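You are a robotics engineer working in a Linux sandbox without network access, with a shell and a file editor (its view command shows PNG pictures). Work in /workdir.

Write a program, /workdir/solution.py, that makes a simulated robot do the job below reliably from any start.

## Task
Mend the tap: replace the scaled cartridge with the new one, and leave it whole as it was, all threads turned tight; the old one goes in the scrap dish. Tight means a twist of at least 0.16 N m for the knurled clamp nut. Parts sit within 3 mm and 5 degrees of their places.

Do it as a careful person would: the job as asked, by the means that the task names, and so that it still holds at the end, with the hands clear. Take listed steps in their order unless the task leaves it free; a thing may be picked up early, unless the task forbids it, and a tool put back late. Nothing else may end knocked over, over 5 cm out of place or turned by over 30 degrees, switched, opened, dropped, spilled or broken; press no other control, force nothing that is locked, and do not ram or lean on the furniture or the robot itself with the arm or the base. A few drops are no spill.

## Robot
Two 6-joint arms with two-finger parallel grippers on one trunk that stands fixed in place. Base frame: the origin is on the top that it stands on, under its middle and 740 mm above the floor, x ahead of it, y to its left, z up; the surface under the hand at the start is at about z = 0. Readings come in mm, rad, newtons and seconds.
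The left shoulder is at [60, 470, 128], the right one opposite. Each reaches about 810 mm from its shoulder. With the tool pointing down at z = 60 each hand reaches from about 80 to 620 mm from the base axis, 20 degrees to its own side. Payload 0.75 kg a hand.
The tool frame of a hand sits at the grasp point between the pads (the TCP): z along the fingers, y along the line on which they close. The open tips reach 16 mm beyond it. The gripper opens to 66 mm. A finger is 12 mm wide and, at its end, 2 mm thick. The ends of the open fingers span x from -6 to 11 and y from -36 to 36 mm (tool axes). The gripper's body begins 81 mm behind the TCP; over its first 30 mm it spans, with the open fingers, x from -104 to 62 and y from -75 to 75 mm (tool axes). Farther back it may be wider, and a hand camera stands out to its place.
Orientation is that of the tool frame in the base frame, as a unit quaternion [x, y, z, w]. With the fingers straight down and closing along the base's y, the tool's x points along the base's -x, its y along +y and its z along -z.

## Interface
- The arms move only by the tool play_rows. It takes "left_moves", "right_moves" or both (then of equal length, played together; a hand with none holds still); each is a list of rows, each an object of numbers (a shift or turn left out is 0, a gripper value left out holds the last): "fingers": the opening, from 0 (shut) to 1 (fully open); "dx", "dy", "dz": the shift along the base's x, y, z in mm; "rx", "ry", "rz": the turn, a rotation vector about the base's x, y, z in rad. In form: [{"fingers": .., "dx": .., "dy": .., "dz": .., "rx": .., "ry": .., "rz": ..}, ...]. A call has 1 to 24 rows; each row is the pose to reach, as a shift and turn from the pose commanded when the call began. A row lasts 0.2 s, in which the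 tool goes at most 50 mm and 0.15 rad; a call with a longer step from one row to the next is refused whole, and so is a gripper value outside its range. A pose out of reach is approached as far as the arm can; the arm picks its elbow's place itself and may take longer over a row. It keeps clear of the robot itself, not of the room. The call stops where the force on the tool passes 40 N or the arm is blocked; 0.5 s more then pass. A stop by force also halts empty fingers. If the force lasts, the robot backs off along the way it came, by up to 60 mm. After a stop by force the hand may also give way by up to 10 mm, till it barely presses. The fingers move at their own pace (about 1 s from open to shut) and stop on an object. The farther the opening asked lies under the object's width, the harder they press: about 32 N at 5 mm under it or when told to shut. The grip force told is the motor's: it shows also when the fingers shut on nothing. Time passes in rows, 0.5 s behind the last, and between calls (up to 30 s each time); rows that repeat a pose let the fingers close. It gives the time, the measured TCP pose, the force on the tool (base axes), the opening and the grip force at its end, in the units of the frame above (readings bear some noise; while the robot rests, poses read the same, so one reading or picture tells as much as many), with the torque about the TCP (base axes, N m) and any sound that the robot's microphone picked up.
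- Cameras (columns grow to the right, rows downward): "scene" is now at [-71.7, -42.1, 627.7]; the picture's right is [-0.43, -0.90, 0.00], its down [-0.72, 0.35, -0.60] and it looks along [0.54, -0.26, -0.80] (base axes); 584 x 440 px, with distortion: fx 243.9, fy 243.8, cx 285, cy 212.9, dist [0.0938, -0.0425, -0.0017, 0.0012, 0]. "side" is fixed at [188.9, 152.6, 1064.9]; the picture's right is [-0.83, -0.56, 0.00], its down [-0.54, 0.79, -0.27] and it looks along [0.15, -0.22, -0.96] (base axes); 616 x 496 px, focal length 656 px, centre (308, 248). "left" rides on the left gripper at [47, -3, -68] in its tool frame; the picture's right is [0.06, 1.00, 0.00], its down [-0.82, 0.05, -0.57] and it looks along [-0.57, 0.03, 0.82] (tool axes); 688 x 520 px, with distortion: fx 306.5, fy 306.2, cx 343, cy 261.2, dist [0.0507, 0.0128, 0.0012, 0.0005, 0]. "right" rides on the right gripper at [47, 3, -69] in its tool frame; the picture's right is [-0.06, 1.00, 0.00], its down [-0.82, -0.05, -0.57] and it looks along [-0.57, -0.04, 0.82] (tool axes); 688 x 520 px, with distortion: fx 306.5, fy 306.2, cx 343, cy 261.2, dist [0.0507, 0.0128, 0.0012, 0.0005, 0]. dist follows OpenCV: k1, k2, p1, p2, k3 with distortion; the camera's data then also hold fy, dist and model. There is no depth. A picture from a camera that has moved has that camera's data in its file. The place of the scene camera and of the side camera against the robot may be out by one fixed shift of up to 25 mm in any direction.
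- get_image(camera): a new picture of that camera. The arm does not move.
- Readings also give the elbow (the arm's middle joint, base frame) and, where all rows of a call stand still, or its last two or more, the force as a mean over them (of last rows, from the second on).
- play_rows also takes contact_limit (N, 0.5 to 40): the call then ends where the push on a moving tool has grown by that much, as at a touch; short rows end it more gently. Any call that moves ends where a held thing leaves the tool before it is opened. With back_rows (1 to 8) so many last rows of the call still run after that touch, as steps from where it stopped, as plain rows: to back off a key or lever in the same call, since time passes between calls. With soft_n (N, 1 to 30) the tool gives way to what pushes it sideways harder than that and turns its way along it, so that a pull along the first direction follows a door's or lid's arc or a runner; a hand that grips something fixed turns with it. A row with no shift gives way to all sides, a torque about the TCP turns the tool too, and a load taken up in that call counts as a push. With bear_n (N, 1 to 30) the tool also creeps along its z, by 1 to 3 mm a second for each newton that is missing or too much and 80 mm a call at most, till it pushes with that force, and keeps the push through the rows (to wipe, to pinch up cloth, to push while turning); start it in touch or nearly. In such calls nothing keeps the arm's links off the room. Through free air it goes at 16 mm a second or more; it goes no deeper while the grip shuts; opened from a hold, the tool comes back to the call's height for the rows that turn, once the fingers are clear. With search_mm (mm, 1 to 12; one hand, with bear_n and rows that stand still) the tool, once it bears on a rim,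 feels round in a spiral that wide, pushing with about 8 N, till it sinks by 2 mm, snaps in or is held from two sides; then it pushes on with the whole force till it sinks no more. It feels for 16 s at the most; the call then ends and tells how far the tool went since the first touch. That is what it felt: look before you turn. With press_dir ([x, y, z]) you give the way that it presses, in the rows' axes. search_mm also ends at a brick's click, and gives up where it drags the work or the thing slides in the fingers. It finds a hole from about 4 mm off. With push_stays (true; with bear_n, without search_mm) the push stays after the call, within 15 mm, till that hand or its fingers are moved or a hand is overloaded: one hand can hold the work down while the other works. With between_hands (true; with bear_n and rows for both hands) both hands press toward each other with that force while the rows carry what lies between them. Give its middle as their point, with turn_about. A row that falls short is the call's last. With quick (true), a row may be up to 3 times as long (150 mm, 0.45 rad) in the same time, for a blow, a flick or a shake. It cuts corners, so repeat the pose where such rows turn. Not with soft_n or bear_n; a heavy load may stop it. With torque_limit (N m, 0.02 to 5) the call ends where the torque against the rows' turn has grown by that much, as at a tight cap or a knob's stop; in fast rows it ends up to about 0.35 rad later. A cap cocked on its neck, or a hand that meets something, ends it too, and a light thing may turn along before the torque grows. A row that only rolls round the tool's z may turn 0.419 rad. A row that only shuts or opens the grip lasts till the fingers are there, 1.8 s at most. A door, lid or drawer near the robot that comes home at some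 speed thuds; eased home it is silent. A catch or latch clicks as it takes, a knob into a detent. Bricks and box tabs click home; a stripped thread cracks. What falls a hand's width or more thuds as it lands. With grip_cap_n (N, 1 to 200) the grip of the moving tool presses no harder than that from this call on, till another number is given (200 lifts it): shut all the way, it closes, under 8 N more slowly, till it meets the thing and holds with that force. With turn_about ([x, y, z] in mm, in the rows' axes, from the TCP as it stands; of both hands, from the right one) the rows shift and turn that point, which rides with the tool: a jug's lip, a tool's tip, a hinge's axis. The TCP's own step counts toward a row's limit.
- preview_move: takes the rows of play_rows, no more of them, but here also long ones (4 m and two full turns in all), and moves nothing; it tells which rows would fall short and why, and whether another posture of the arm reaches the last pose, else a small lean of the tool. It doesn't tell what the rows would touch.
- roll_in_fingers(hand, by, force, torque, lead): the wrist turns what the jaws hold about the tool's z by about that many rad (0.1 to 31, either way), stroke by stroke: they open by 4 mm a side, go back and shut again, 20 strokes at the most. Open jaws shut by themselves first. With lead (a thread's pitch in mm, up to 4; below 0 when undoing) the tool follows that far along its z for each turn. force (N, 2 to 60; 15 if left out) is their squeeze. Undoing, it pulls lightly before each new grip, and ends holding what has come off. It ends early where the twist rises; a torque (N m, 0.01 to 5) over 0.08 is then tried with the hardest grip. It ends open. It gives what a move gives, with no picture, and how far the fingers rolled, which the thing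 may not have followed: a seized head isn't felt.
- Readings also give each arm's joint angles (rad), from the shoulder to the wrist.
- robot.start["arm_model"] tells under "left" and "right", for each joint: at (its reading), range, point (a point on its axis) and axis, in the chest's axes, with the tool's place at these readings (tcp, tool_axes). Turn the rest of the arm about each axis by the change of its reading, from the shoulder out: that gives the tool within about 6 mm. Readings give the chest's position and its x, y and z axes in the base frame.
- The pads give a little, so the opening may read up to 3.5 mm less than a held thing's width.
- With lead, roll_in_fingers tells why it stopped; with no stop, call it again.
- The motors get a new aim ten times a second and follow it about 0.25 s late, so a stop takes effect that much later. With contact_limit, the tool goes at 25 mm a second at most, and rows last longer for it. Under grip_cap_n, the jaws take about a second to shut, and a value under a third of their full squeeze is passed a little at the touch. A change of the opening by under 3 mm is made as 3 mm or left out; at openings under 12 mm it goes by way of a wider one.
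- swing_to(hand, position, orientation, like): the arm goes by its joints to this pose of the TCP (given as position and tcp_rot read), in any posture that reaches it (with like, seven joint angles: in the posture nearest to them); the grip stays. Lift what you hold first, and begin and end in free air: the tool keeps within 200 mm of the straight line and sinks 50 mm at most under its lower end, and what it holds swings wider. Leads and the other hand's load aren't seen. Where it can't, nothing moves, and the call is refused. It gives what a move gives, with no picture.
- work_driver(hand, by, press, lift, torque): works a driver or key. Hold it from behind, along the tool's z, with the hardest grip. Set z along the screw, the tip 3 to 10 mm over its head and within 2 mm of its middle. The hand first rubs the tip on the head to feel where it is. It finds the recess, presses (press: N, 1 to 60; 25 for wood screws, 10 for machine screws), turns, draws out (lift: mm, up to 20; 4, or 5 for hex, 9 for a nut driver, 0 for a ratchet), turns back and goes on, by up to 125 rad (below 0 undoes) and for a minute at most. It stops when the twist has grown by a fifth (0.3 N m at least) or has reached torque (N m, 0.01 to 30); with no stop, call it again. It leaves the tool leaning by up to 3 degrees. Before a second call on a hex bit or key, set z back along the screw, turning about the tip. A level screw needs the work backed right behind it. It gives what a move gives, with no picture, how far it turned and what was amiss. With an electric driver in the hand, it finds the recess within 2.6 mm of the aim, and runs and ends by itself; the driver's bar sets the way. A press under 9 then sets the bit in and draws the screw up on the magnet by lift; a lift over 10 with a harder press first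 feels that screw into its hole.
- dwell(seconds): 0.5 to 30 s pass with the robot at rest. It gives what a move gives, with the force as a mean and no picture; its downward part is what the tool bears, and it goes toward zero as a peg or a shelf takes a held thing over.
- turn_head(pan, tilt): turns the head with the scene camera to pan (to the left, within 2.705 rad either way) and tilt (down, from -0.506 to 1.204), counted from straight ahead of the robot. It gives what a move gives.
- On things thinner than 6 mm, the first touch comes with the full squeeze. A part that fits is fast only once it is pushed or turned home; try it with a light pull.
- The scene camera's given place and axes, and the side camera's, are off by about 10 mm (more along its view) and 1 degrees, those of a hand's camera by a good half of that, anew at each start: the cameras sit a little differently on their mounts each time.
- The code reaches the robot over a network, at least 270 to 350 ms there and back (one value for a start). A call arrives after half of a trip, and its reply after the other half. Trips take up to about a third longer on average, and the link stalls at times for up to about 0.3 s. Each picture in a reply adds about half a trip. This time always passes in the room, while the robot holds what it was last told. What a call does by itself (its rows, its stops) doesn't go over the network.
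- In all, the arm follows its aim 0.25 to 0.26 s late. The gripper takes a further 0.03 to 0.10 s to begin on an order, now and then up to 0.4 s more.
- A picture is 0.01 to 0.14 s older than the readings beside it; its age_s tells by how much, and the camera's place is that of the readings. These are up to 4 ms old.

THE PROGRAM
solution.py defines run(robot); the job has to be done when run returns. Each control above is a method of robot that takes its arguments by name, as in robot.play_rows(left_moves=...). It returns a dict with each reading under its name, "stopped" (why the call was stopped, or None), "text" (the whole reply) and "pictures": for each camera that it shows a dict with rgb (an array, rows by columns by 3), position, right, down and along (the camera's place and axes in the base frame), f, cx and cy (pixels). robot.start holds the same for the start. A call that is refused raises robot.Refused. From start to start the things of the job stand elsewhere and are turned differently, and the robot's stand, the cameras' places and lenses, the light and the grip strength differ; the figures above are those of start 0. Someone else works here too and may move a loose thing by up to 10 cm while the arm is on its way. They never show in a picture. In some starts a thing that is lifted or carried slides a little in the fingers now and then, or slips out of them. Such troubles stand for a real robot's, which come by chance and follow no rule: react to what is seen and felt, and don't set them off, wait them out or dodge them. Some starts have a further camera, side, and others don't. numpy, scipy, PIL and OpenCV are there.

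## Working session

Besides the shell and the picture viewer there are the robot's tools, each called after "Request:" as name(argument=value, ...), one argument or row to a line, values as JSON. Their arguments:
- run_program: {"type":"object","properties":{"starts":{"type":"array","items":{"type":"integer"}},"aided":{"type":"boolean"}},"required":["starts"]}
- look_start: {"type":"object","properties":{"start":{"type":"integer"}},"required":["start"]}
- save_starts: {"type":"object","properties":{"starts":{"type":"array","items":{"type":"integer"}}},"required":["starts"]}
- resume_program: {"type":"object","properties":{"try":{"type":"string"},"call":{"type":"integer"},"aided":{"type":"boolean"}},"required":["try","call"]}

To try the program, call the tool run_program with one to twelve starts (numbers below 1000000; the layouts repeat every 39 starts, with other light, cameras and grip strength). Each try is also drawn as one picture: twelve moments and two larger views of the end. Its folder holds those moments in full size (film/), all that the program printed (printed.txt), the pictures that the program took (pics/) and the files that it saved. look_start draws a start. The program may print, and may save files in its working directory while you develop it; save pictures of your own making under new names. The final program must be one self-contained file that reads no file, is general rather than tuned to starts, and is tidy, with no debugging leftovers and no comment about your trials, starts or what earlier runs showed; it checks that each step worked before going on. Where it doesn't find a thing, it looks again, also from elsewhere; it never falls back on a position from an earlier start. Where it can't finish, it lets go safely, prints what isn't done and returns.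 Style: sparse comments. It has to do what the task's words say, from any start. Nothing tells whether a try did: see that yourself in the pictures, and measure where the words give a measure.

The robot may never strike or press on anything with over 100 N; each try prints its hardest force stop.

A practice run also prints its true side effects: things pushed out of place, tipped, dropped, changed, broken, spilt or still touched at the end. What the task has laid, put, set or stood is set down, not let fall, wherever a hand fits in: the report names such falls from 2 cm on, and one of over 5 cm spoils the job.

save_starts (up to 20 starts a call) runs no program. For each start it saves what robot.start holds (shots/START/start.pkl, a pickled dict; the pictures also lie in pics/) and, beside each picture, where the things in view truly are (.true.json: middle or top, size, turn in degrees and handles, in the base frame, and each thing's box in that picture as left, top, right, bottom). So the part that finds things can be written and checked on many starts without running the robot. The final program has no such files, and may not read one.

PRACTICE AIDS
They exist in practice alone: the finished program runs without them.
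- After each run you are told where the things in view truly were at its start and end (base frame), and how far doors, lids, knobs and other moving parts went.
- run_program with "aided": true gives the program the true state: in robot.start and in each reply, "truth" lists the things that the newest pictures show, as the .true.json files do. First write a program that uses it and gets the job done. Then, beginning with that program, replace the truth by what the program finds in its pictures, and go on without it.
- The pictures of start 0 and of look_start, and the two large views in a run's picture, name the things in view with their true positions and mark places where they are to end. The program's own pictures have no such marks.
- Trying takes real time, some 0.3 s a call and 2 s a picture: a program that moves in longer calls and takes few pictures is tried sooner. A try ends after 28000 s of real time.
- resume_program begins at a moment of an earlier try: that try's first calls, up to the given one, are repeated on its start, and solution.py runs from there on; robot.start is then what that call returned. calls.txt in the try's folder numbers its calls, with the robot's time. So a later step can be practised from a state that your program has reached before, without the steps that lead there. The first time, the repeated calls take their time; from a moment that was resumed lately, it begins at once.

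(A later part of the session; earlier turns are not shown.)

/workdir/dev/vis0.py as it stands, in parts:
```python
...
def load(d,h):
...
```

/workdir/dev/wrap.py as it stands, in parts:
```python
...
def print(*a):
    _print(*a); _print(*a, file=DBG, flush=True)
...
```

```bash
cd /workdir && sed -n 1300,1575p solution.py; sed -n 1638,1720p solution.py
```

```text
        grasps = spots @ np.linalg.inv(laid) @ grasp_pose(part, laid, 0.0, RIGHTING_TILT)
        useful = upright(spots)
        for arm in self.arms:
            useful |= self.workable(arm, part, spots, False, grasps, 13.5)
        plan = partial(self.plan, part, spots[useful], costs[useful])
        return plan(room=9.0) or plan(room=4.0)

    def plan_relay(self, part, target):
        """A plan that brings the part to where the hand nearer to the target can take it over."""
        giver, taker = sorted(self.arms, key=lambda arm: -norm(arm.shoulder - target[:3, 3]))
        spots, costs = self.free_spots(part)
        far = norm(spots[:, :3, 3] - taker.shoulder)
        nearer = far < min(620, norm(self.where(part)[:3, 3] - taker.shoulder) - 30 + 1e3 * part.on_tap)
        return self.plan(part, spots[nearer], (costs + 0.6 * np.maximum(far - 460, 0))[nearer], arms=[giver])

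    def still_there(self, part, across):
        was = self.where(part)
        self.expect(part, self.look(), across)
        now = self.where(part)
        if norm((now - was)[:3, 3]) > across + 5 or norm((now - was)[:2, 0]) > 0.15:
            raise Mishap("the " + part.name + " has been moved")
        return now

    def approach(self, part, arm, yaw, tilt):
        self.use(arm)
        above = self.lifts(part, part.on_tap)[0] * UP
        self.travel(shifted(grasp_pose(part, self.where(part), yaw, tilt), above), self.opening(part))
        now = self.still_there(part, 7.0)
        grasp, height = grasp_pose(part, now, yaw, tilt), min(3.0, 0.2 * part.height)
        if not self.workable(arm, part, now, part.on_tap, grasp[None], 3.0):
            raise Mishap("there is no room to grip the " + part.name)
        arm.settle(shifted(grasp, above), PAD, 3.0, 9.0)
        self.around = part
        arm.settle(shifted(grasp, 1.5 * UP), PAD, 2.0, 3.0)
        arm.settle(grasp_pose(part, self.still_there(part, 4.0), yaw, tilt), PAD, 1.2, height)

    def take(self, part, arm, yaw, tilt):
        self.approach(part, arm, yaw, tilt)
        above = arm.pose[2, 3] + self.lifts(part, part.on_tap)[1]
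        arm.grip(0, 25 if part.thin else 200)
        if not -5 < arm.width - 2 * part.radius < 2:
            raise Mishap("the fingers missed the " + part.name)
        self.held, self.in_hand = part, np.linalg.inv(arm.pose) @ self.where(part)
        self.in_hand[1, 3] = 0
        if part.on_tap:
            self.pull_off(part)
        arm.rise(above - arm.pose[2, 3], 7.0)
        part.on_tap, self.around = False, None
        self.look_in_hand()

    def pull_off(self, part):
        for _, force in self.arm.drive(1, 8.0):
            if self.where(part)[2, 3] > min(part.entry, part.seat + 18):
                return
            if force > (10 if part is self.nut else FIRMEST):
                break
        raise Mishap("the " + part.name + " won't come off")

    def holding_at(self, pose):
        return pose @ np.linalg.inv(self.in_hand)

    def hover(self, pose, across, height):
        self.arm.settle(self.holding_at(pose), self.in_hand[:3, 3], across, height)

    def let_go(self, on_tap, height):
        part, pose = self.held, self.where(self.held)
        pose = shifted(levelled(pose) if upright(pose) else pose, (height - pose[2, 3]) * UP)
        part.on_tap, part.pose = on_tap, np.linalg.inv(self.survey.tap) @ pose if on_tap else pose
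        self.held, self.around = None, part
        self.withdraw()

    def withdraw(self):
        arm, part = self.arm, self.around
        arm.relax()
        arm.grip(self.opening(part))
        arm.rise(self.clear_height(part, part.on_tap) - arm.tips[2])
        self.around = None

    def set_down(self, spot):
        part = self.held
        overhang = max(0.0, BOARD_TOP - apply(self.holding_at(spot), hand_points(self.arm.width))[:, 2].min())
        self.hover(shifted(spot, (overhang + 3.5) * UP), 3.0, 3.0)
        for lag, _ in self.arm.drive(-1, 3.0):
            gap = self.where(part)[2, 3] - spot[2, 3] - overhang
            if lag > 2.8 + 6 * (gap > 2.5) or gap < -8:
                break
        self.let_go(False, spot[2, 3])
        self.expect(part, self.look())

    def can_stand(self, spots, room):
        reached = self.workable(self.arm, self.held, spots, False, self.holding_at(spots), room)
        return reached & (self.gaps(self.held, spots) > room)

    def park(self, spot):
        self.travel(self.holding_at(shifted(spot, CLEAR_HEIGHT * UP)))
        self.look_in_hand()
        if not self.can_stand(spot[None], 3.0):
            raise Mishap("the place for the " + self.held.name + " is taken")
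        self.set_down(spot)

    def dish_spot(self):
        return flat(*self.dish.pose[:2, 3], heading(self.where(self.old)[:3, 0]), DISH_FLOOR)

    def dish_filled(self, picture):
        span, picture = np.arange(-40, 41, 2.0), self.unexplained(picture, self.old, self.dish)
        uv = picture.project(apply(self.dish.pose, grid(span, span, [20]).reshape(-1, 3)))
        return 4 * (sample(picture.likeness("tan"), uv) * picture.shows(uv)).sum() > 500

    def scrap(self, spot):
        self.travel(self.holding_at(shifted(spot, CLEAR_HEIGHT * UP)))
        self.dish.lost = not self.find_dish([self.look_in_hand()])
        if self.dish.lost:
            raise Mishap("the scrap dish isn't seen")
        if norm(self.dish_spot()[:3, 3] - spot[:3, 3]) > 20:
            raise Mishap("the scrap dish has been moved")
        self.set_down(frame(self.dish_spot()[:3, 3], spot[:3, :3]))

    def push_on(self, part, stir):
        """Lowers the held part onto the tap; False if it lands on a rim."""
        arm, sliding = self.arm, 0.0
        aim = self.on_axis(part, part.entry + 3.5)
        self.hover(aim, 0.4, 2.0)
        hand = self.holding_at(aim)
        longest = 2.0 if stir else 8.0 if part is self.shroud else 4.0
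        # A thin part that catches on a rim tips in the fingers, and jams only farther down.
        rim = part.entry - (9.0 if part.thin else 2.5)
        for _, force in arm.drive(-1, longest, apply(hand, [PAD])[0], hand[2, 3] - 8.5 if stir else np.inf):
            height = self.where(part)[2, 3]
            if height > rim:
                if force > 7:
                    return False
            elif force > FIRM or height < part.seat - 3 or "snap" in arm.heard:
                break
            elif part is self.shroud or part.ledge and height > self.rest(part) + (3.5 if part.snaps else 1.2):
                sliding = max(force, 0.0)
            elif force > min(sliding + 5, 18):
                break
        return True

    def check_hold(self, seat):
        part, tips = self.held, apply(np.linalg.inv(self.in_hand), [PAD])[0]
        if tips[2] > part.tip + 10 or not self.workable(self.arm, part, seat, True, self.holding_at(seat)[None], 1.0):
            raise Mishap("the " + part.name + " has slid in the fingers")

    def fit_on(self, seat):
        arm, part = self.arm, self.held
        self.check_hold(seat)
        above = self.holding_at(self.on_axis(part, self.stack_top() + 10))
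        self.travel(above)
        self.look_in_hand()
        self.check_hold(seat)
        self.hover(self.on_axis(part, self.stack_top() + 10), 2.0, 6.0)
        if self.where(part)[2, 3] > part.entry + 20:
            self.hover(self.on_axis(part, part.entry + 10), 1.5, 4.0)
            self.look_in_hand()
        arm.heard = ""
        for attempt in range(4):
            if self.push_on(part, stir=part.thin or attempt > 0):
                self.let_go(True, max(self.where(part)[2, 3], self.rest(part)))
                return self.check_seat(part)
            arm.relax()
            arm.rise(part.entry + 12 - self.where(part)[2, 3])
            self.look_in_hand()
            self.check_hold(seat)
        if self.new.on_tap:
            self.free_hand()
            self.travel(above)
            self.find_stem(self.look())
        raise Mishap("the " + part.name + " won't go on")

    def check_seat(self, part):
        """Makes sure that a part sits in its place, pushing it down if it isn't home."""
        for pushes in range(3):
            picture = self.look()
            self.expect(part, picture, 3.0, 8.0)
            proud = part.pose[2, 3] - part.radius * norm(part.pose[:2, 2]) - self.rest(part)
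            home = "snap" in self.arm.heard if part.snaps else proud < 1.8 + 0.7 * pushes
            turned = part is self.lever and abs(heading(part.pose[:3, 0])) > 0.06
            if home or turned or not part.push or pushes == 2:
                break
            self.push_down(part)
        if turned or not -3.5 < proud < (2.5 if part.snaps else 3.2):
            raise Mishap("the " + part.name + " isn't in its place")
        part.pose = flat(*part.pose[:2, 3], 0, self.rest(part))
        self.confirm(part, picture, 2.0)
        if part is not self.lever:
            self.find_stem(picture)

    def push_down(self, part):
        arm, (radius, height) = self.arm, part.ledge
        axes, self.around = arm.pose[:3, :3], part
        arm.grip(2 * radius - 1)
        arm.settle(frame(apply(self.where(part), [(height + 6) * UP])[0] - axes @ PAD, axes), PAD, 0.5, 2.5)
        for _, force in arm.drive(-1, aim=self.on_axis(part, part.seat + height)[:3, 3]):
            if force > part.push or arm.tips[2] < part.seat + height - 4 or "snap" in arm.heard:
                break
        arm.relax()
        arm.rise(6)
        part.pose[2, 3] = (part.pose[2, 3] + part.seat) / 2
        self.withdraw()

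    def find_stem(self, picture):
        """Notes how the new cartridge leans, since the parts above it go over its stem."""
        ways = np.array(ROCKING) * (0.22 if self.nut.on_tap else 1)
        pose, score = self.new.fit(picture, self.on_axis(self.new, self.new.seat), ways, others=self.standing(self.new))
        if score > self.new.least:
            self.new.pose = np.linalg.inv(self.survey.tap) @ pose

    def options(self, part, deliver):
        """Plans for a part, best first, each with what is to be done at its end."""
        aside = partial(self.plan, part, *self.free_spots(part))
        if deliver != self.park:
            target = self.dish_spot() if deliver == self.scrap else self.on_axis(part, part.seat)
            direct = partial(self.plan, part, target[None], np.zeros(1), deliver == self.fit_on)
            yield direct(), deliver
            yield self.plan_relay(part, target), self.park
            yield direct(steep=True), deliver
        yield aside(), self.park
        yield aside(steep=True), self.park
        yield aside(steep=True, room=4.0), self.park

    def carry(self, part, deliver):
        """One go at bringing a part to the board, the dish or the tap. False if it only got part of the way."""
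        for plan, finish in self.options(part, deliver):
            if plan:
                arm, yaw, tilt, target = plan
                self.take(part, arm, yaw, tilt)
                finish(target)
                return finish == deliver
        raise Trouble("no hand can carry the " + part.name)

    @contextmanager
    def at_nut(self):
        arm = self.nearest_arm(self.survey.tap[:3, 3])
        yaw, pose = heading(self.survey.tap[:3, 3] - arm.shoulder), self.where(self.nut)
        tilt = TILTS[self.workable(arm, self.nut, pose, True, grasp_pose(self.nut, pose, yaw, TILTS), 12.0).argmax()]
        self.approach(self.nut, arm, yaw, tilt)
        way_in = arm.pose
        try:
            yield arm
        finally:
            self.release_nut(0.0)
            arm.slide(way_in)
            self.withdraw()

    def release_nut(self, roll):
        arm = self.arm
        if arm.width < 2 * self.nut.radius + 8:
            arm.relax()
            arm.grip(self.opening(self.nut))
        arm.roll(roll - arm.sense * arm.reading[5])

    def grip_nut(self, roll, force):
        """Rolls the open hand to the start of a stroke, looks at the nut and grips it upright."""
        arm, nut = self.arm, self.nut

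        def centre(across):
            axes, middle = downward(heading(-arm.pose[:3, 0])), self.survey.tap[:3, 3] + (nut.seat + nut.tip + 2) * UP
            arm.settle(frame(middle - axes @ NUT_GRIP, axes), NUT_GRIP, across, 4.0)

        if arm.width > 2 * nut.radius + 8:
            centre(2.5)
        self.release_nut(roll)
        self.expect(nut, self.look(), 3.0, 3.0)
        centre(0.7)
        arm.grip(0, force)
        if abs(arm.width - 2 * nut.radius + 1) > 3:
            raise Mishap("the fingers missed the clamp nut")

    def unscrew(self):
        with self.at_nut() as arm:
            for _ in range(4):
                self.grip_nut(STROKE / 2, 200)
                arm.roll(-STROKE)
        self.nut.pose[2, 3], self.wound = self.rest(self.nut), 0.0

        raise Trouble("the " + part.name + " has fallen over and can't be stood up")

    def take_off(self, part):
        self.stand_up(part)
        if part is self.nut and part.on_tap:
            self.unscrew()
        return not part.on_tap or self.carry(part, self.park)

    def discard(self, part):
        self.locate(self.dish)
        if part.lost and not part.on_tap and self.dish_filled(self.look()):
            part.pose, part.lost = self.dish_spot(), False
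        self.stand_up(part)
        return norm((self.where(part) - self.dish.pose)[:2, 3]) < 30 or self.carry(part, self.scrap)

    def put_on(self, part):
        self.stand_up(part)
        if part is not self.nut:
            return self.carry(part, self.fit_on)
        if part.on_tap or self.carry(part, self.fit_on):
            if self.screw():
                return True
            self.take_off(part)
        return False

    def free_hand(self):
        """Leaves whatever is held in a safe place, and rises clear."""
        arm, part = self.arm, self.held
        if part:
            arm.play([arm.command] * 5)
            pose = self.where(part)
            on_tap = norm((pose - self.survey.tap)[:2, 3]) < 15 and pose[2, 3] < part.entry - 1
            if on_tap or arm.width < 2 * part.radius - 8:
                part.lost = True
                return self.let_go(on_tap, max(pose[2, 3], part.seat) if on_tap else BOARD_TOP)
            part.on_tap = False
            spots, costs = self.any_spots(part)
            costs += 0.3 * norm(spots[:, :3, 3] - pose[:3, 3]) + 1e4 * ~self.can_stand(spots, 10.0)
            spot = spots[costs.argmin()]
            self.travel(self.holding_at(shifted(spot, CLEAR_HEIGHT * UP)))
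            with suppress(Mishap):
                self.look_in_hand()
            self.set_down(spot)
        elif self.around:
            self.withdraw()

    def persist(self, step):
        for _ in range(10):
            try:
                self.free_hand()
                if step():
                    return
            except (Mishap, self.robot.Refused) as mishap:
                print("Trying again:", mishap)
        raise Trouble("it failed too often")

    def retire(self):
        self.use(None)
        return True

    def steps(self):
        stack = [self.collar, self.nut, self.ring, self.shroud, self.lever]
        return ([("find the things", self.calibrate)]
                + [("take off the " + part.name, partial(self.take_off, part)) for part in stack[::-1]]
                + [("put the old cartridge in the scrap dish", partial(self.discard, self.old))]
                + [("fit the " + part.name, partial(self.put_on, part)) for part in [self.new] + stack]
                + [("take the hands away", self.retire)])


def run(robot):
    job = Job(robot)
    steps = job.steps()
    for i, (_, step) in enumerate(steps):
        try:
            job.persist(step)
        except (Trouble, ValueError, IndexError) as trouble:
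            print("Stopped:", trouble)
            print("Not done:", "; ".join(words for words, _ in steps[i:-1] or steps[-1:]))
            with suppress(Trouble):
                job.persist(job.retire)
            return
```

```bash
cd /workdir && ls runs/035_start228/pics | grep png | tr '\n' ' '; cat dev/v.py | head -40; cat dev/build.sh; cat runs/035_start228/pics/$(ls runs/035_start228/pics | grep json | tail -1) | head -c 700
```

```text
000_left.png 000_right.png 000_scene.png 000_side.png 005_scene.png 008_left.png 011_left.png 013_left.png 016_left.png 019_left.png 021_left.png 024_left.png 026_left.png 030_right.png 033_right.png 035_right.png 038_right.png 042_right.png 045_right.png 047_right.png 050_right.png 053_right.png 056_right.png 067_right.png 070_right.png 080_right.png 082_right.png 087_right.png 095_right.png 098_right.png 108_right.png 112_right.png 115_right.png 123_right.png 126_right.png 136_right.png 138_right.png 142_right.png 145_right.png 155_right.png 165_right.png 173_right.png 188_right.png 190_right.png 196_right.png 198_right.png 207_right.png 211_left.png 217_left.png 224_left.png 227_left.png 236_left.png 240_right.png 242_right.png 254_right.png 256_right.png 266_right.png 268_right.png 272_right.png 276_right.png 278_right.png 298_right.png 301_left.png 304_left.png 308_left.png 311_left.png 314_left.png 336_left.png 340_right.png 344_right.png 347_right.png 349_right.png 351_right.png 366_right.png 368_right.png 370_right.png 374_right.png 387_right.png 398_right.png 410_right.png 442_right.png 444_right.png 447_right.png 455_right.png 457_right.png 481_right.png 496_right.png 498_right.png 501_right.png 505_right.png 507_right.png 514_right.png 519_right.png 528_right.png 530_right.png 533_right.png 537_right.png 539_right.png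 544_right.png 554_right.png 561_right.png 567_right.png 575_right.png 577_right.png 580_right.png 583_right.png 587_right.png 598_right.png 599_right.png 601_right.png 603_right.png 606_right.png 609_right.png 617_right.png 620_right.png 622_right.png 625_right.png 628_right.png 631_right.png 634_right.png 643_right.png 647_left.png 649_left.png 652_left.png 656_left.png 660_left.png 663_left.png 672_left.png 675_left.png 677_left.png 679_left.png 683_left.png 686_left.png 688_left.png 698_left.png 702_right.png 706_right.png 710_right.png 712_right.png 716_right.png 736_right.png 739_right.png 742_right.png 745_right.png 747_right.png 766_right.png 785_right.png from lib import *
# v.py run cols scale crop|- pictures...
G=Log(sys.argv[1]);cols=int(sys.argv[2]);sc=float(sys.argv[3]);ims=[]
for k in sys.argv[5:]:
    raw=k[-1]=='r';k=int(k.strip('r'))
    j,p=G.get(k)
    if raw: im=cv2.resize(p.shot['rgb'][...,::-1],None,fx=max(sc,1),fy=max(sc,1),interpolation=cv2.INTER_CUBIC)
    else:
        j.survey.update(p,blockers=j.standing);im=overlay(j,p,max(sc,1))
    if sys.argv[4]!='-':
        a,b,c,d=(np.array(sys.argv[4].split(','),float)*max(sc,1)).astype(int);im=im[b:d,a:c].copy()
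    cv2.putText(im,str(k),(3,22),0,.8,(0,255,255),2);ims.append(im)
tile(ims,cols,scale=min(sc,1))
#!/bin/bash
# build.sh [checkpoint] [experiment.py]  -> dev build of solution.py
cd /workdir
cat src/*.py dev/wrap.py > solution.py
echo "RESUME = '${1:+/workdir/$1}'" >> solution.py
[ -n "$2" ] && cat $2 >> solution.py
python3 -m py_compile solution.py && wc -l solution.py
{"position": [347.3, -107.9, 277.8], "right": [-0.9973, -0.0173, -0.0724], "down": [-0.0542, 0.8356, 0.5466], "along": [0.051, 0.549, -0.8342], "f": 306.5, "cx": 343.0, "cy": 261.2, "fy": 306.2, "dist": [0.0507, 0.0128, 0.0012, 0.0005, 0], "model": "radial", "age_s": 0.129}
```

```bash
cd /workdir && cat > dev/raw.py <<'E'
import sys,glob
from PIL import Image, ImageDraw
run,cols,w=sys.argv[1],int(sys.argv[2]),int(sys.argv[3]);h=w*520//688
ks=sys.argv[4:];M=Image.new('RGB',(cols*w,h*((len(ks)+cols-1)//cols)))
for i,k in enumerate(ks):
    im=Image.open(glob.glob(f'/workdir/runs/{run}/pics/{int(k):03d}_*.png')[0]).convert('RGB').resize((w,h),Image.LANCZOS)
    ImageDraw.Draw(im).text((4,4),k,fill=(255,255,0));M.paste(im,(w*(i%cols),h*(i//cols)))
M.save('/workdir/dev/m.png')
E
python3 dev/raw.py 035_start228 5 330 567 575 577 580 583 587 598 599 601 603 606 609 617 620 622 625 628 631 634 643 647 649 652 656 660
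python3 - <<'E'
import json,glob
for k in "567 575 577 580 583 587 598 599 601 603 606 609 617 620 622 625 628 631 634 643 647".split():
    j=json.load(open(glob.glob(f'/workdir/runs/035_start228/pics/{k}_*.json')[0]));print(k,j['position'],j['along'])
E
awk '$2>835 && $2<1130' runs/035_start228/calls.txt | awk '{printf "%s:%s:%s ",$1,$2,substr($4,1,4)}'
```

```text
567 [380.8, -161.9, 145.3] [0.7972, -0.6036, -0.0092]
575 [380.5, -164.5, 112.1] [0.8094, -0.5872, -0.0009]
577 [415.6, -192.5, 174.2] [0.438, -0.4645, -0.7697]
580 [416.4, -191.9, 120.7] [0.4299, -0.4531, -0.781]
583 [417.2, -191.6, 196.3] [0.4194, -0.4654, -0.7794]
587 [404.7, -153.5, 224.4] [0.2084, -0.2869, -0.9351]
598 [401.9, -153.0, 176.3] [0.191, -0.2791, -0.9411]
599 [401.9, -153.0, 176.3] [0.191, -0.2791, -0.9411]
601 [309.1, -207.7, 388.6] [0.4635, 0.348, -0.8149]
603 [349.3, -117.8, 419.5] [-0.0592, 0.1813, -0.9816]
606 [409.2, -173.6, 175.5] [-0.0504, -0.0088, -0.9987]
609 [409.2, -173.0, 123.0] [-0.0668, -0.0068, -0.9977]
617 [410.9, -172.2, 198.4] [-0.0686, -0.0121, -0.9975]
620 [366.5, -88.9, 295.5] [0.3981, -0.5348, -0.7453]
622 [306.1, -206.3, 387.1] [0.461, 0.3426, -0.8186]
625 [407.6, -175.7, 177.1] [-0.0523, -0.0092, -0.9986]
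628 [407.4, -175.2, 123.6] [-0.0642, -0.0025, -0.998]
631 [409.3, -175.5, 198.2] [-0.0728, -0.0153, -0.9972]
634 [165.5, 72.1, 138.7] [0.7764, 0.6285, -0.0466]
643 [170.6, 71.7, 113.1] [0.7784, 0.6267, -0.0359]
647 [302.3, 293.2, 219.6] [0.0769, -0.7005, -0.7094]
442:835.4:play 443:836.6:play 444:838.5:play 445:840.2:play 446:840.5:get_ 447:846.3:play 448:846.7:get_ 449:849.6:play 450:851.0:play 451:851.4:get_ 452:853.7:play 453:857.4:play 454:857.8:get_ 455:862.5:play 456:862.9:get_ 457:865.7:play 458:867.4:play 459:868.7:play 460:870.6:play 461:871.8:swin 462:875.3:play 463:875.7:get_ 464:879.4:play 465:880.7:play 466:882.6:play 467:884.7:play 468:885.1:get_ 469:888.6:play 470:890.3:play 471:891.8:play 472:893.2:play 473:894.5:play 474:896.1:play 475:899.1:play 476:899.6:get_ 477:903.3:play 478:903.6:get_ 479:906.5:play 480:908.0:play 481:908.3:get_ 482:910.2:play 483:911.9:play 484:915.6:play 485:915.9:get_ 486:920.1:play 487:920.5:get_ 488:923.1:play 489:924.6:play 490:926.2:play 491:927.7:play 492:928.0:get_ 493:930.4:play 494:932.0:play 495:933.5:play 496:935.0:play 497:936.4:play 498:937.7:play 499:939.6:play 500:941.5:play 501:944.8:play 502:945.2:get_ 503:949.0:play 504:950.4:play 505:951.7:play 506:953.6:play 507:955.9:play 508:956.4:get_ 509:960.0:play 510:961.2:play 511:963.1:play 512:965.0:play 513:967.1:play 514:967.4:get_ 515:971.0:play 516:972.5:play 517:974.0:play 518:975.4:play 519:976.7:play 520:978.4:play 521:980.9:play 522:981.2:get_ 523:985.3:play 524:985.6:get_ 525:988.5:play 526:990.0:play 527:990.3:get_ 528:992.6:play 529:996.4:play 530:996.8:get_ 531:999.4:play 532:1001.8:play 533:1002.2:get_ 534:1006.4:play 535:1007.8:play 536:1009.2:play 537:1010.7:play 538:1012.2:play 539:1013.7:play 540:1015.2:play 541:1016.5:play 542:1018.1:play 543:1020.4:play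 544:1020.7:get_ 545:1021.5:get_ 546:1027.0:play 547:1027.3:get_ 548:1033.1:play 549:1033.5:get_ 550:1040.0:play 551:1045.5:play 552:1045.9:get_ 553:1048.6:play 554:1050.0:play 555:1050.4:get_ 556:1052.6:play 557:1057.0:play 558:1058.8:play 559:1060.1:play 560:1062.3:play 561:1063.8:play 562:1064.1:get_ 563:1066.2:swin 564:1070.3:play 565:1070.7:get_ 566:1076.8:play 567:1077.1:get_ 568:1083.7:play 569:1085.8:play 570:1086.1:get_ 571:1089.0:play 572:1090.5:play 573:1090.9:get_ 574:1093.1:play 575:1096.8:play 576:1097.2:get_ 577:1103.7:play 578:1107.1:play 579:1107.5:get_ 580:1111.3:play 581:1112.8:play 582:1114.3:play 583:1115.8:play 584:1117.0:play 585:1118.7:play 586:1121.2:play 587:1121.5:get_ 588:1127.7:play 
```

View /workdir/dev/m.png

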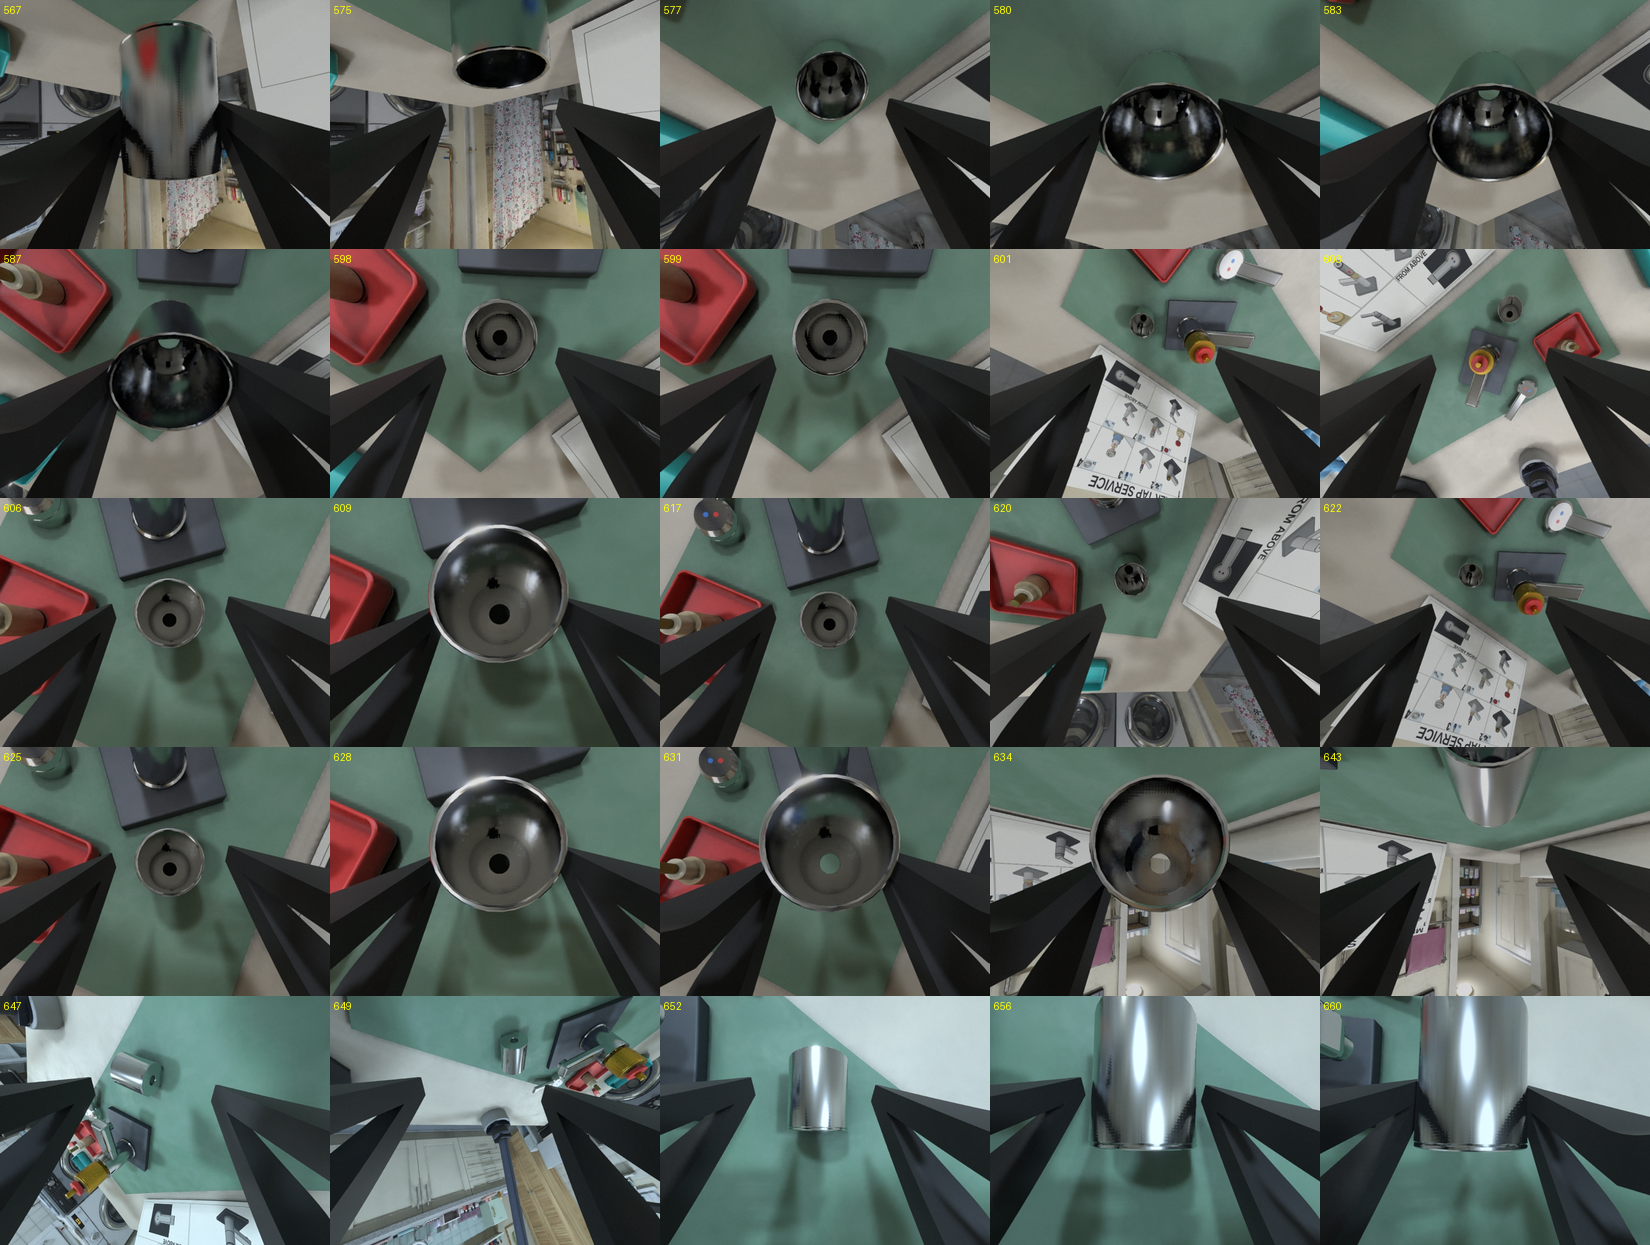

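```bash
cd /workdir && python3 dev/raw.py 035_start228 5 330 95 98 108 481 496 498 501 505 507 514 519 528 530 533 537 539 544 554 561 567
python3 - <<'E'
import json,glob
for k in "095 098 108 481 496 498 501 505 507 514 519 528 530 533 537 539 544 554 561 567".split():
    j=json.load(open(glob.glob(f'/workdir/runs/035_start228/pics/{k}_*.json')[0]));print(k,j['position'],j['along'])
E
awk '$2>800 && $2<870' runs/035_start228/calls.txt | awk '{printf "%s:%s:%s ",$1,$2,substr($4,1,4)}'; cat dev/wrap.py
```

```text
095 [343.4, 0.7, 292.6] [0.1139, -0.6146, -0.7806]
098 [418.1, -229.1, 200.8] [0.1121, -0.6213, -0.7754]
108 [411.4, -230.3, 169.8] [0.1106, -0.6268, -0.7713]
481 [304.9, -65.2, 262.4] [0.6126, 0.232, -0.7555]
496 [304.0, -65.0, 261.8] [0.6167, 0.2493, -0.7467]
498 [411.8, -228.3, 174.3] [0.1426, -0.6205, -0.7712]
501 [409.7, -229.8, 120.5] [0.1469, -0.6112, -0.7778]
505 [411.5, -230.3, 197.4] [0.1303, -0.6192, -0.7744]
507 [360.7, -11.2, 271.2] [0.1174, -0.6099, -0.7838]
514 [439.8, -127.2, 167.8] [0.1249, -0.6102, -0.7823]
519 [432.2, -105.4, 157.5] [0.1649, -0.7381, -0.6543]
528 [438.9, -106.8, 152.3] [0.1618, -0.8165, -0.5543]
530 [415.3, -139.3, 174.6] [0.4717, -0.4234, -0.7734]
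533 [414.1, -142.0, 121.3] [0.4766, -0.4118, -0.7767]
537 [413.6, -139.3, 192.4] [0.4619, -0.4241, -0.779]
539 [316.8, -11.0, 294.6] [0.4727, -0.4203, -0.7745]
544 [315.9, -9.9, 268.0] [0.4777, -0.4164, -0.7736]
554 [414.0, -142.0, 201.3] [0.4683, -0.4209, -0.7769]
561 [397.6, -131.5, 165.8] [0.6909, -0.5636, -0.4528]
567 [380.8, -161.9, 145.3] [0.7972, -0.6036, -0.0092]
419:800.6:play 420:802.1:play 421:803.6:play 422:805.1:play 423:806.7:play 424:808.1:play 425:809.7:play 426:811.2:play 427:812.7:play 428:814.0:play 429:815.8:play 430:817.9:play 431:818.3:get_ 432:820.6:play 433:822.3:play 434:823.8:play 435:825.2:play 436:826.7:play 437:828.2:play 438:829.6:play 439:831.2:play 440:832.6:play 441:833.9:play 442:835.4:play 443:836.6:play 444:838.5:play 445:840.2:play 446:840.5:get_ 447:846.3:play 448:846.7:get_ 449:849.6:play 450:851.0:play 451:851.4:get_ 452:853.7:play 453:857.4:play 454:857.8:get_ 455:862.5:play 456:862.9:get_ 457:865.7:play 458:867.4:play 459:868.7:play 

import pickle as _pk, time as _tm, traceback as _tb, os as _os, io as _io
class _Rec:
    def __init__(s, robot):
        s._r = robot; s.start = robot.start; s.Refused = robot.Refused; s.log = []; s.t = robot.start.get('t', 0); s.npic = 0; s.truth = {}; s.now = {}; s.n0 = 0; s.job = None; s.pics = []
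        s._tr(robot.start)
    def _tr(s, r):
        if r.get('truth'): s.now = {t['name']: t for t in r['truth'] if 'centre' in t}
    def __getattr__(s, name):
        def f(**k):
            r = getattr(s._r, name)(**k); s._tr(r); s.t = r.get('t', s.t)
            d = dict(r)
            if r.get('pictures'):
                s.npic += 1
                d['pictures'] = {c: {a: (cv2.imencode('.png', b)[1] if a == 'rgb' else b) for a, b in p.items()} for c, p in r['pictures'].items()}
                d['state'] = _dumps(s.job)
            s.log.append((name, k, d))
            return r
        return f
def _dumps(o):
    class P(_pk.Pickler):
        def persistent_id(s, x):
            if isinstance(x, _Rec): return 'REC'
            if isinstance(x, Picture): return 'NONE'
            if isinstance(x, type) and globals().get(x.__name__) is x and x.__name__ in ('Job', 'Arm', 'Survey', 'Part'): return x.__name__
    b = _io.BytesIO(); P(b).dump(o); return b.getvalue()
def _loads(b):
    class U(_pk.Unpickler):
        def persistent_load(s, x): return None if x == 'NONE' else globals().get(x)
    return U(_io.BytesIO(b)).load()
_print = print
def print(*a):
    _print(*a); _print(*a, file=DBG, flush=True)
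def dbg(*a):
    _print(f'{REC.n0 + len(REC.log):4d} p{REC.npic:<3d}', *[np.round(x, 2) if isinstance(x, (float, np.floating)) else x for x in a], file=DBG, flush=True)
TN = {'tap': 'mixer tap body', 'lever': 'tap lever', 'shroud': 'chrome shroud', 'limiter ring': 'heat limiter ring', 'clamp nut': 'knurled clamp nut', 'old cartridge': 'scaled cartridge'}
def tru(*parts):
    for p in parts:
        t = REC.now.get(TN.get(p.name, p.name))
        if t:
            c = np.array(t['centre'][:2]); a = np.radians(t['yaw'])
            c = c + {'tap': 32.5, 'lever': 36}.get(p.name, 0) * np.array([np.cos(a), np.sin(a)])
            dbg('      T', p.name, c.round(1), 'z', t['foot_top_z'], 'yaw', t['yaw'], 'tilt', t['tilt'])
_steps = Job.steps
def _wrapped(job):
    REC.job = job
    def mk(i, name, step):
        def f():
            dbg('==', i, name, 't', round(REC.t), 'real', round(_tm.time() - T0))
            open(f'ck{i:02d}_{REC.n0 + len(REC.log)}.pkl', 'wb').write(_dumps((job, REC.n0 + len(REC.log), i, REC.truth)))
            return step()
        return f
    return [(name, mk(i, name, step)) for i, (name, step) in enumerate(_steps(job))][FIRST:LAST]
Job.steps = _wrapped
_run = run
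FIRST, LAST = 0, None
def run(robot):
    np.set_printoptions(precision=2, suppress=True, linewidth=200)
    global REC, T0, FIRST, DBG
    DBG = open('dbg.txt', 'w')
    REC = _Rec(robot); T0 = _tm.time()
    if robot.start.get('t', 0) > 0 and RESUME:
        got = _loads(open(RESUME, 'rb').read())
        job, REC.n0, FIRST, REC.truth = (_loads(got[1]), got[2], got[3], {}) if got[0] == 'state' else got
        fresh = {p.name: p for p in make_parts()}
        for p in job.parts:
            for k, v in fresh[p.name].__dict__.items():
                if k not in ('on_tap', 'pose') and not (k == 'lost' and hasattr(p, k)): setattr(p, k, v)
        for a in job.arms: a.heard = getattr(a, 'heard', ''); a.in_step = getattr(a, 'in_step', True)
        def init(s, robot):
            s.around = None; s.__dict__.update(job.__dict__)
        Job.__init__ = init
    try: _run(REC)
    except Exception: print(_tb.format_exc())
    print('real', round(_tm.time() - T0), 'cpu', round(_tm.process_time()), 'calls', len(REC.log), 'pics', REC.npic, 't', round(REC.t))
    blob = _pk.dumps((robot.start, REC.log))
    for i in range(0, len(blob), 20_000_000): open(f'log.pkl.{i // 20_000_000:02d}', 'wb').write(blob[i:i + 20_000_000])
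```

View /workdir/dev/m.png

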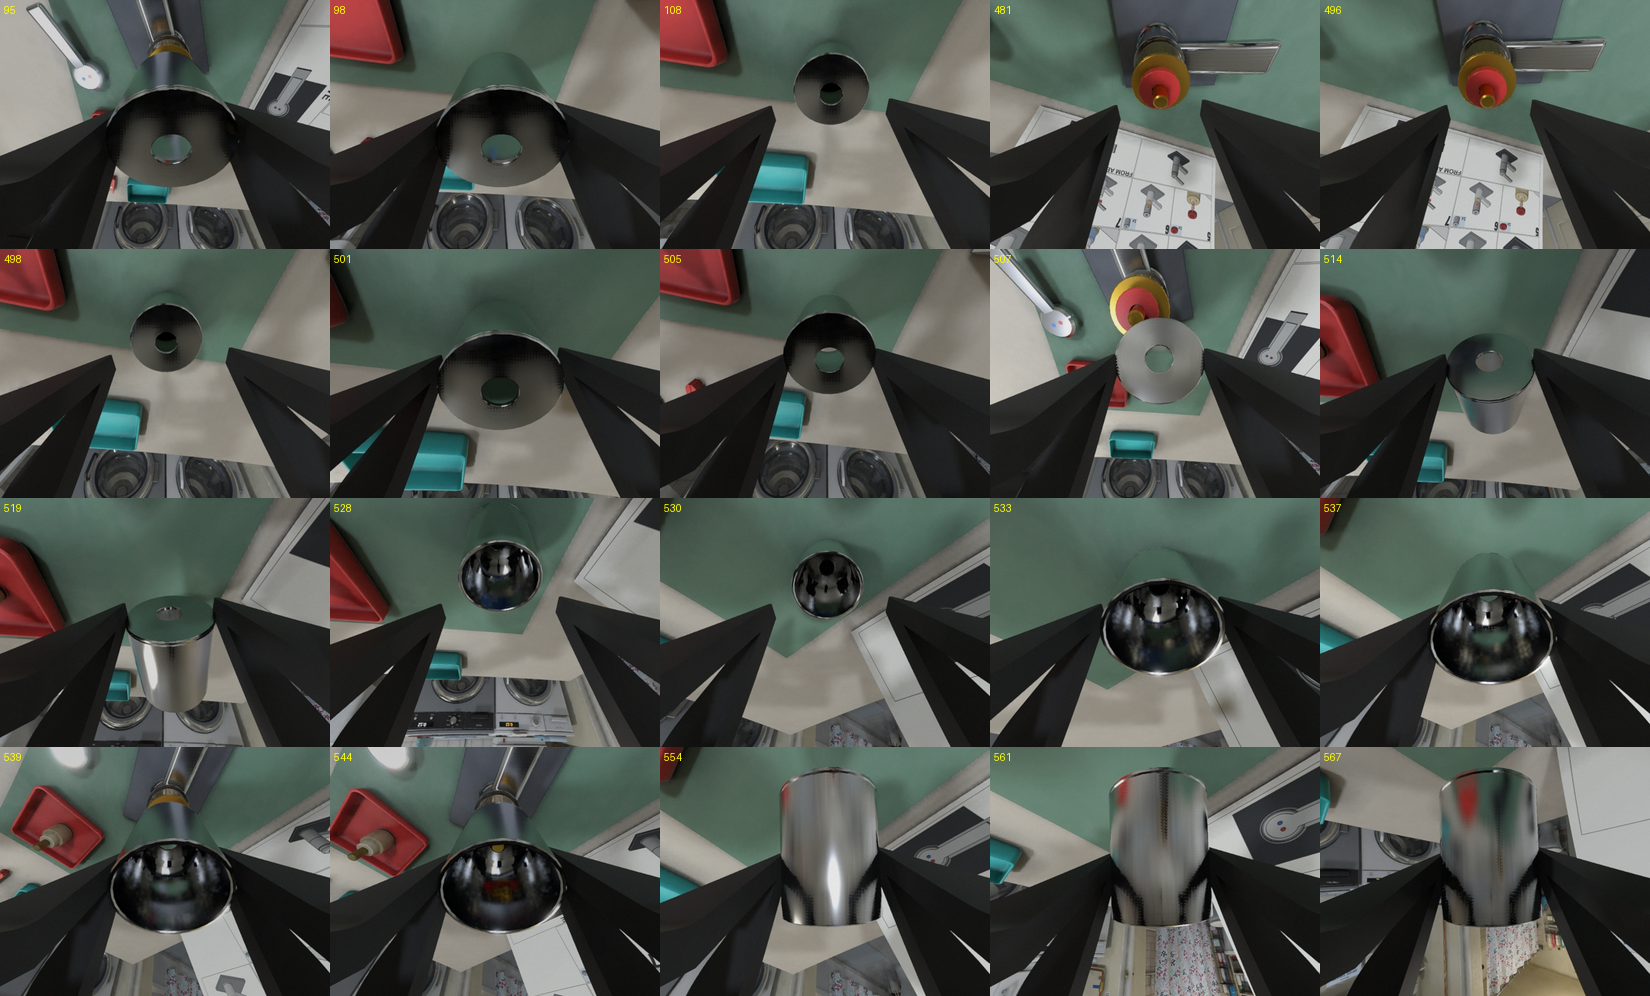

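```bash
cd /workdir && cp solution.py solution_035.py && cp -r src src_bak35 && dev/build.sh && cat dev/lib.py | head -120; cat dev/s.sh
```

```text
1826 solution.py
import sys,glob,pickle,json,time
_src=''.join(open(f).read() for f in sorted(glob.glob('/workdir/src/*.py')))
exec(compile(_src,'/workdir/dev/all.py','exec')); open('/workdir/dev/all.py','w').write(_src)
np.set_printoptions(precision=2,suppress=True,linewidth=200)
class Fake:
    def __init__(s,start): s.start=start
def draw(pic,uvs,name=None,scale=1):
    im=np.clip(pic.rgb,0,255).astype(np.uint8)[...,::-1].copy()
    im[pic.free<.5,0]=110
    im=cv2.resize(im,None,fx=scale,fy=scale,interpolation=cv2.INTER_CUBIC)
    for uv,c in uvs:
        for u in np.clip(uv.reshape(-1,2),-9,5000): cv2.circle(im,tuple((((u+.5)*scale-.5)*8).astype(int).tolist()),6,c,-1,cv2.LINE_AA,3)
    if name: cv2.imwrite(name,im)
    return im
def tile(ims,cols,name='/workdir/dev/m.png',scale=1):
    H=max(i.shape[0] for i in ims);W=max(i.shape[1] for i in ims)
    ims=[cv2.copyMakeBorder(i,0,H-i.shape[0],0,W-i.shape[1],0) for i in ims]
    while len(ims)%cols: ims.append(ims[0]*0)
    cv2.imwrite(name,cv2.resize(np.vstack([np.hstack(ims[i:i+cols]) for i in range(0,len(ims),cols)]),None,fx=scale,fy=scale,interpolation=cv2.INTER_AREA))
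def shots_truth(n):
    T={}
    for f in glob.glob(f'/workdir/shots/{n}/pics/*.true.json'):
        d=json.load(open(f)); d=d if isinstance(d,list) else d.get('things',d.get('truth'))
        for t in d:
            if 'centre' in t: T[t['name']]=t
    return T
def tru(*a): pass
def dbg(*a):
    if VERBOSE: print(*[np.round(x,2) if isinstance(x,(float,np.floating)) else x for x in a])
VERBOSE=False
def truejob(n):
    st=pickle.load(open(f'/workdir/shots/{n}/start.pkl','rb'));T=shots_truth(n)
    j=Job(Fake(st));S=j.survey
    yaw=np.radians(T['chrome shroud']['yaw']+180);S.x[S.PLATE]=*(np.array(T['chrome shroud']['centre'][:2])+20*np.array([np.cos(yaw),np.sin(yaw)])),yaw
    b=T.get('green work board',dict(centre=[335,-40],yaw=-92));S.x[S.BOARD]=*b['centre'][:2],np.radians(b['yaw']+90)
    j.dish.pose=flat(*T['scrap dish']['centre'][:2],yaw,8);j.new.pose=flat(*T['new cartridge']['centre'][:2],yaw,8);j.facing_known=True
    return j
import io
def loads(b):
    class U(pickle.Unpickler):
        def persistent_load(s,x): return None if x in('NONE','REC') else globals().get(x)
    j=U(io.BytesIO(b)).load()
    job=j[0] if isinstance(j,tuple) else j
    for a in job.arms: a.heard=getattr(a,'heard','')
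    fresh={p.name:p for p in make_parts()}
    for p in job.parts:
        for k,v in fresh[p.name].__dict__.items():
            if k not in('on_tap','pose'): setattr(p,k,v)
    return j
class Log:
    def __init__(s,run):
        s.start,s.L=pickle.loads(b''.join(open(f,'rb').read() for f in sorted(glob.glob(glob.glob(f'/workdir/runs/{run}*')[0]+'/log.pkl*'))))
        s.idx=[None]+[i for i,l in enumerate(s.L) if l[0]=='get_image']; s.n=len(s.idx)-1
    def get(s,k,job=None):
        name,a,r=s.L[s.idx[k]];j=loads(r['state']);cam=a['camera'];sh=dict(r['pictures'][cam]);sh['rgb']=cv2.imdecode(sh['rgb'],1)
        arm={a.side:a for a in j.arms}.get(cam);p=Picture(sh,arm);p.truth={t['name']:t for t in r.get('truth',[]) if 'centre' in t}
        j.survey.place(p)
        return j,p
def overlay(j,p,scale=1,parts=True):
    S=j.survey;cams=S.place(p);U=[]
    m,_=S.marks(p,('board','plate'),3,j.standing)
    for t in('board','plate'):
        U.append((p.project(S.outline(p,t,cams[t])[0],cams[t]),(0,0,255)));U.append((m[t][1],(0,255,255)))
    if parts:
        for part,pose in j.standing():
            if not part.edges: continue
            pts=part.outline(pose,p.camera[:3,3])[0];pts=pts[in_sight(pts,p,j.standing(part))]
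            if len(pts): U.append((p.project(pts),(255,0,255)))
    return draw(p,U,scale=scale)
def plot(series,W=480,H=380,title='',lines=False):
    im=np.full((H,W,3),255,np.uint8);A=np.vstack([np.c_[x,y] for x,y in series]);lo,hi=A.min(0),A.max(0);hi=hi+1e-9
    px=lambda p:tuple((np.array([35,H-20])+(p-lo)/(hi-lo)*(W-45,-(H-35))).astype(int).tolist())
    for d in(0,1):
        st=10**np.floor(np.log10((hi-lo)[d]/2.5));st*=5 if (hi-lo)[d]/st>12 else 1
        for v in np.arange(np.ceil(lo[d]/st)*st,hi[d],st):
            a,b=lo.copy(),hi.copy();a[d]=b[d]=v;cv2.line(im,px(a),px(b),(215,215,215) if abs(v)>1e-9 else (90,90,90));p=px(a)
            cv2.putText(im,'%g'%round(v,6),(p[0]-8,H-5) if d==0 else (0,p[1]),0,.38,(0,0,0))
    for (x,y),c in zip(series,[(0,0,255),(255,0,0),(0,160,0),(200,0,200),(0,160,200),(0,0,0)]*5):
        P=[px(p) for p in np.c_[x,y]]
        for p in P: cv2.circle(im,p,1,c,-1)
        if lines: cv2.polylines(im,[np.array(P)],False,c,1,cv2.LINE_AA)
    cv2.putText(im,title,(40,12),0,.45,(0,0,0));return im
#!/bin/bash
for d in "$@"; do for f in /workdir/runs/$d*/dbg.txt; do echo "### $f"; grep -e "Trying" -e STOP -e Stopped -e "Not done" -e Traceback -e Error -e "^real" -e resync -e " search" $f | cut -c1-110 | uniq -c | head -${N:-14}; done; done
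```

Request:
run_program(
  starts=[228,200],
)

```text
start 228: the program ran to its end; ended at 962 s after 512 calls; force stops 0; side effects: none; picture: runs/036_start228/film.png
truly, at the start (base frame, mm): mixer tap body middle [337.0, -14.0, 62.0], turned -65.0 degrees; new cartridge middle [444.0, -160.0, 45.0], turned -152.0 degrees; chrome shroud middle [351.0, -44.0, 129.0], turned -65.0 degrees; tap lever middle [336.0, -11.0, 179.0], turned -65.0 degrees; scrap dish top [267.0, -228.0, 12.0], turned -90.0 degrees; scrap dish middle [267.0, -228.0, 19.0], turned -90.0 degrees; green work board middle [345.0, 23.0, 4.0], turned -90.0 degrees; peg middle [225.0, -450.0, 8.0], turned -100.0 degrees; peg tray middle [340.0, -460.0, 15.0], turned -90.0 degrees; leaflet middle [635.0, 4.0, 133.0], turned -90.0 degrees
truly, at the end (base frame, mm): mixer tap body middle [336.0, -16.0, 62.0], turned -65.0 degrees; new cartridge middle [350.0, -46.0, 135.0], turned -152.0 degrees; thrust collar middle [350.0, -45.0, 138.0], turned -132.0 degrees; knurled clamp nut middle [350.0, -45.0, 125.0], turned 131.0 degrees; chrome shroud middle [350.0, -45.0, 129.0], turned -68.0 degrees; tap lever middle [335.0, -13.0, 179.0], turned -65.0 degrees; scaled cartridge middle [268.0, -226.0, 49.0], turned -66.0 degrees; scrap dish top [267.0, -228.0, 12.0], turned -90.0 degrees; blue pyjama top middle [360.0, 542.0, 36.0], its own corners (two of the hem, then the upper outer ends) [[355.0, 621.0, 5.0], [364.0, 549.0, 5.0], [261.0, 492.0, 5.0], [436.0, 596.0, 5.0]], the middle of its top edge [338.0, 458.0, 9.0], 20% lying open; washing tub middle [350.0, 545.0, 42.0], turned 180.0 degrees; peg tray middle [340.0, -460.0, 15.0], turned -90.0 degrees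; peg middle [225.0, -450.0, 8.0], turned -100.0 degrees; scrap dish middle [267.0, -228.0, 19.0], turned -90.0 degrees
real 1616 cpu 57 calls 512 pics 95 t 962

start 200: the program ran to its end; ended at 982 s after 539 calls; force stops 0; side effects: none; picture: runs/036_start200/film.png
truly, at the start (base frame, mm): mixer tap body middle [374.0, 45.0, 62.0], turned -111.0 degrees; new cartridge middle [451.0, -149.0, 45.0], turned -53.0 degrees; chrome shroud middle [363.0, 14.0, 129.0], turned -111.0 degrees; tap lever middle [376.0, 48.0, 179.0], turned -111.0 degrees; scrap dish top [272.0, -179.0, 12.0], turned -89.0 degrees; scrap dish middle [272.0, -179.0, 19.0], turned -89.0 degrees; green work board middle [350.0, 72.0, 4.0], turned -89.0 degrees; leaflet middle [635.0, 97.0, 133.0], turned -89.0 degrees
truly, at the end (base frame, mm): mixer tap body middle [366.0, 43.0, 62.0], turned -116.0 degrees; new cartridge middle [351.0, 15.0, 135.0], turned -59.0 degrees; chrome shroud middle [352.0, 14.0, 129.0], turned -121.0 degrees; tap lever middle [369.0, 46.0, 179.0], turned -119.0 degrees; scaled cartridge middle [271.0, -173.0, 49.0], turned -114.0 degrees; scrap dish top [272.0, -178.0, 12.0], turned -89.0 degrees; blue pyjama top middle [359.0, 542.0, 36.0], its own corners (two of the hem, then the upper outer ends) [[354.0, 621.0, 5.0], [364.0, 549.0, 5.0], [261.0, 493.0, 5.0], [436.0, 597.0, 5.0]], the middle of its top edge [338.0, 458.0, 9.0], 20% lying open; washing tub middle [350.0, 545.0, 42.0], turned 180.0 degrees; peg tray middle [340.0, -460.0, 15.0], turned -90.0 degrees; peg middle [225.0, -450.0, 8.0], turned -100.0 degrees; scrap dish middle [272.0, -178.0, 19.0], turned -89.0 degrees
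real 1724 cpu 56 calls 539 pics 95 t 982
```

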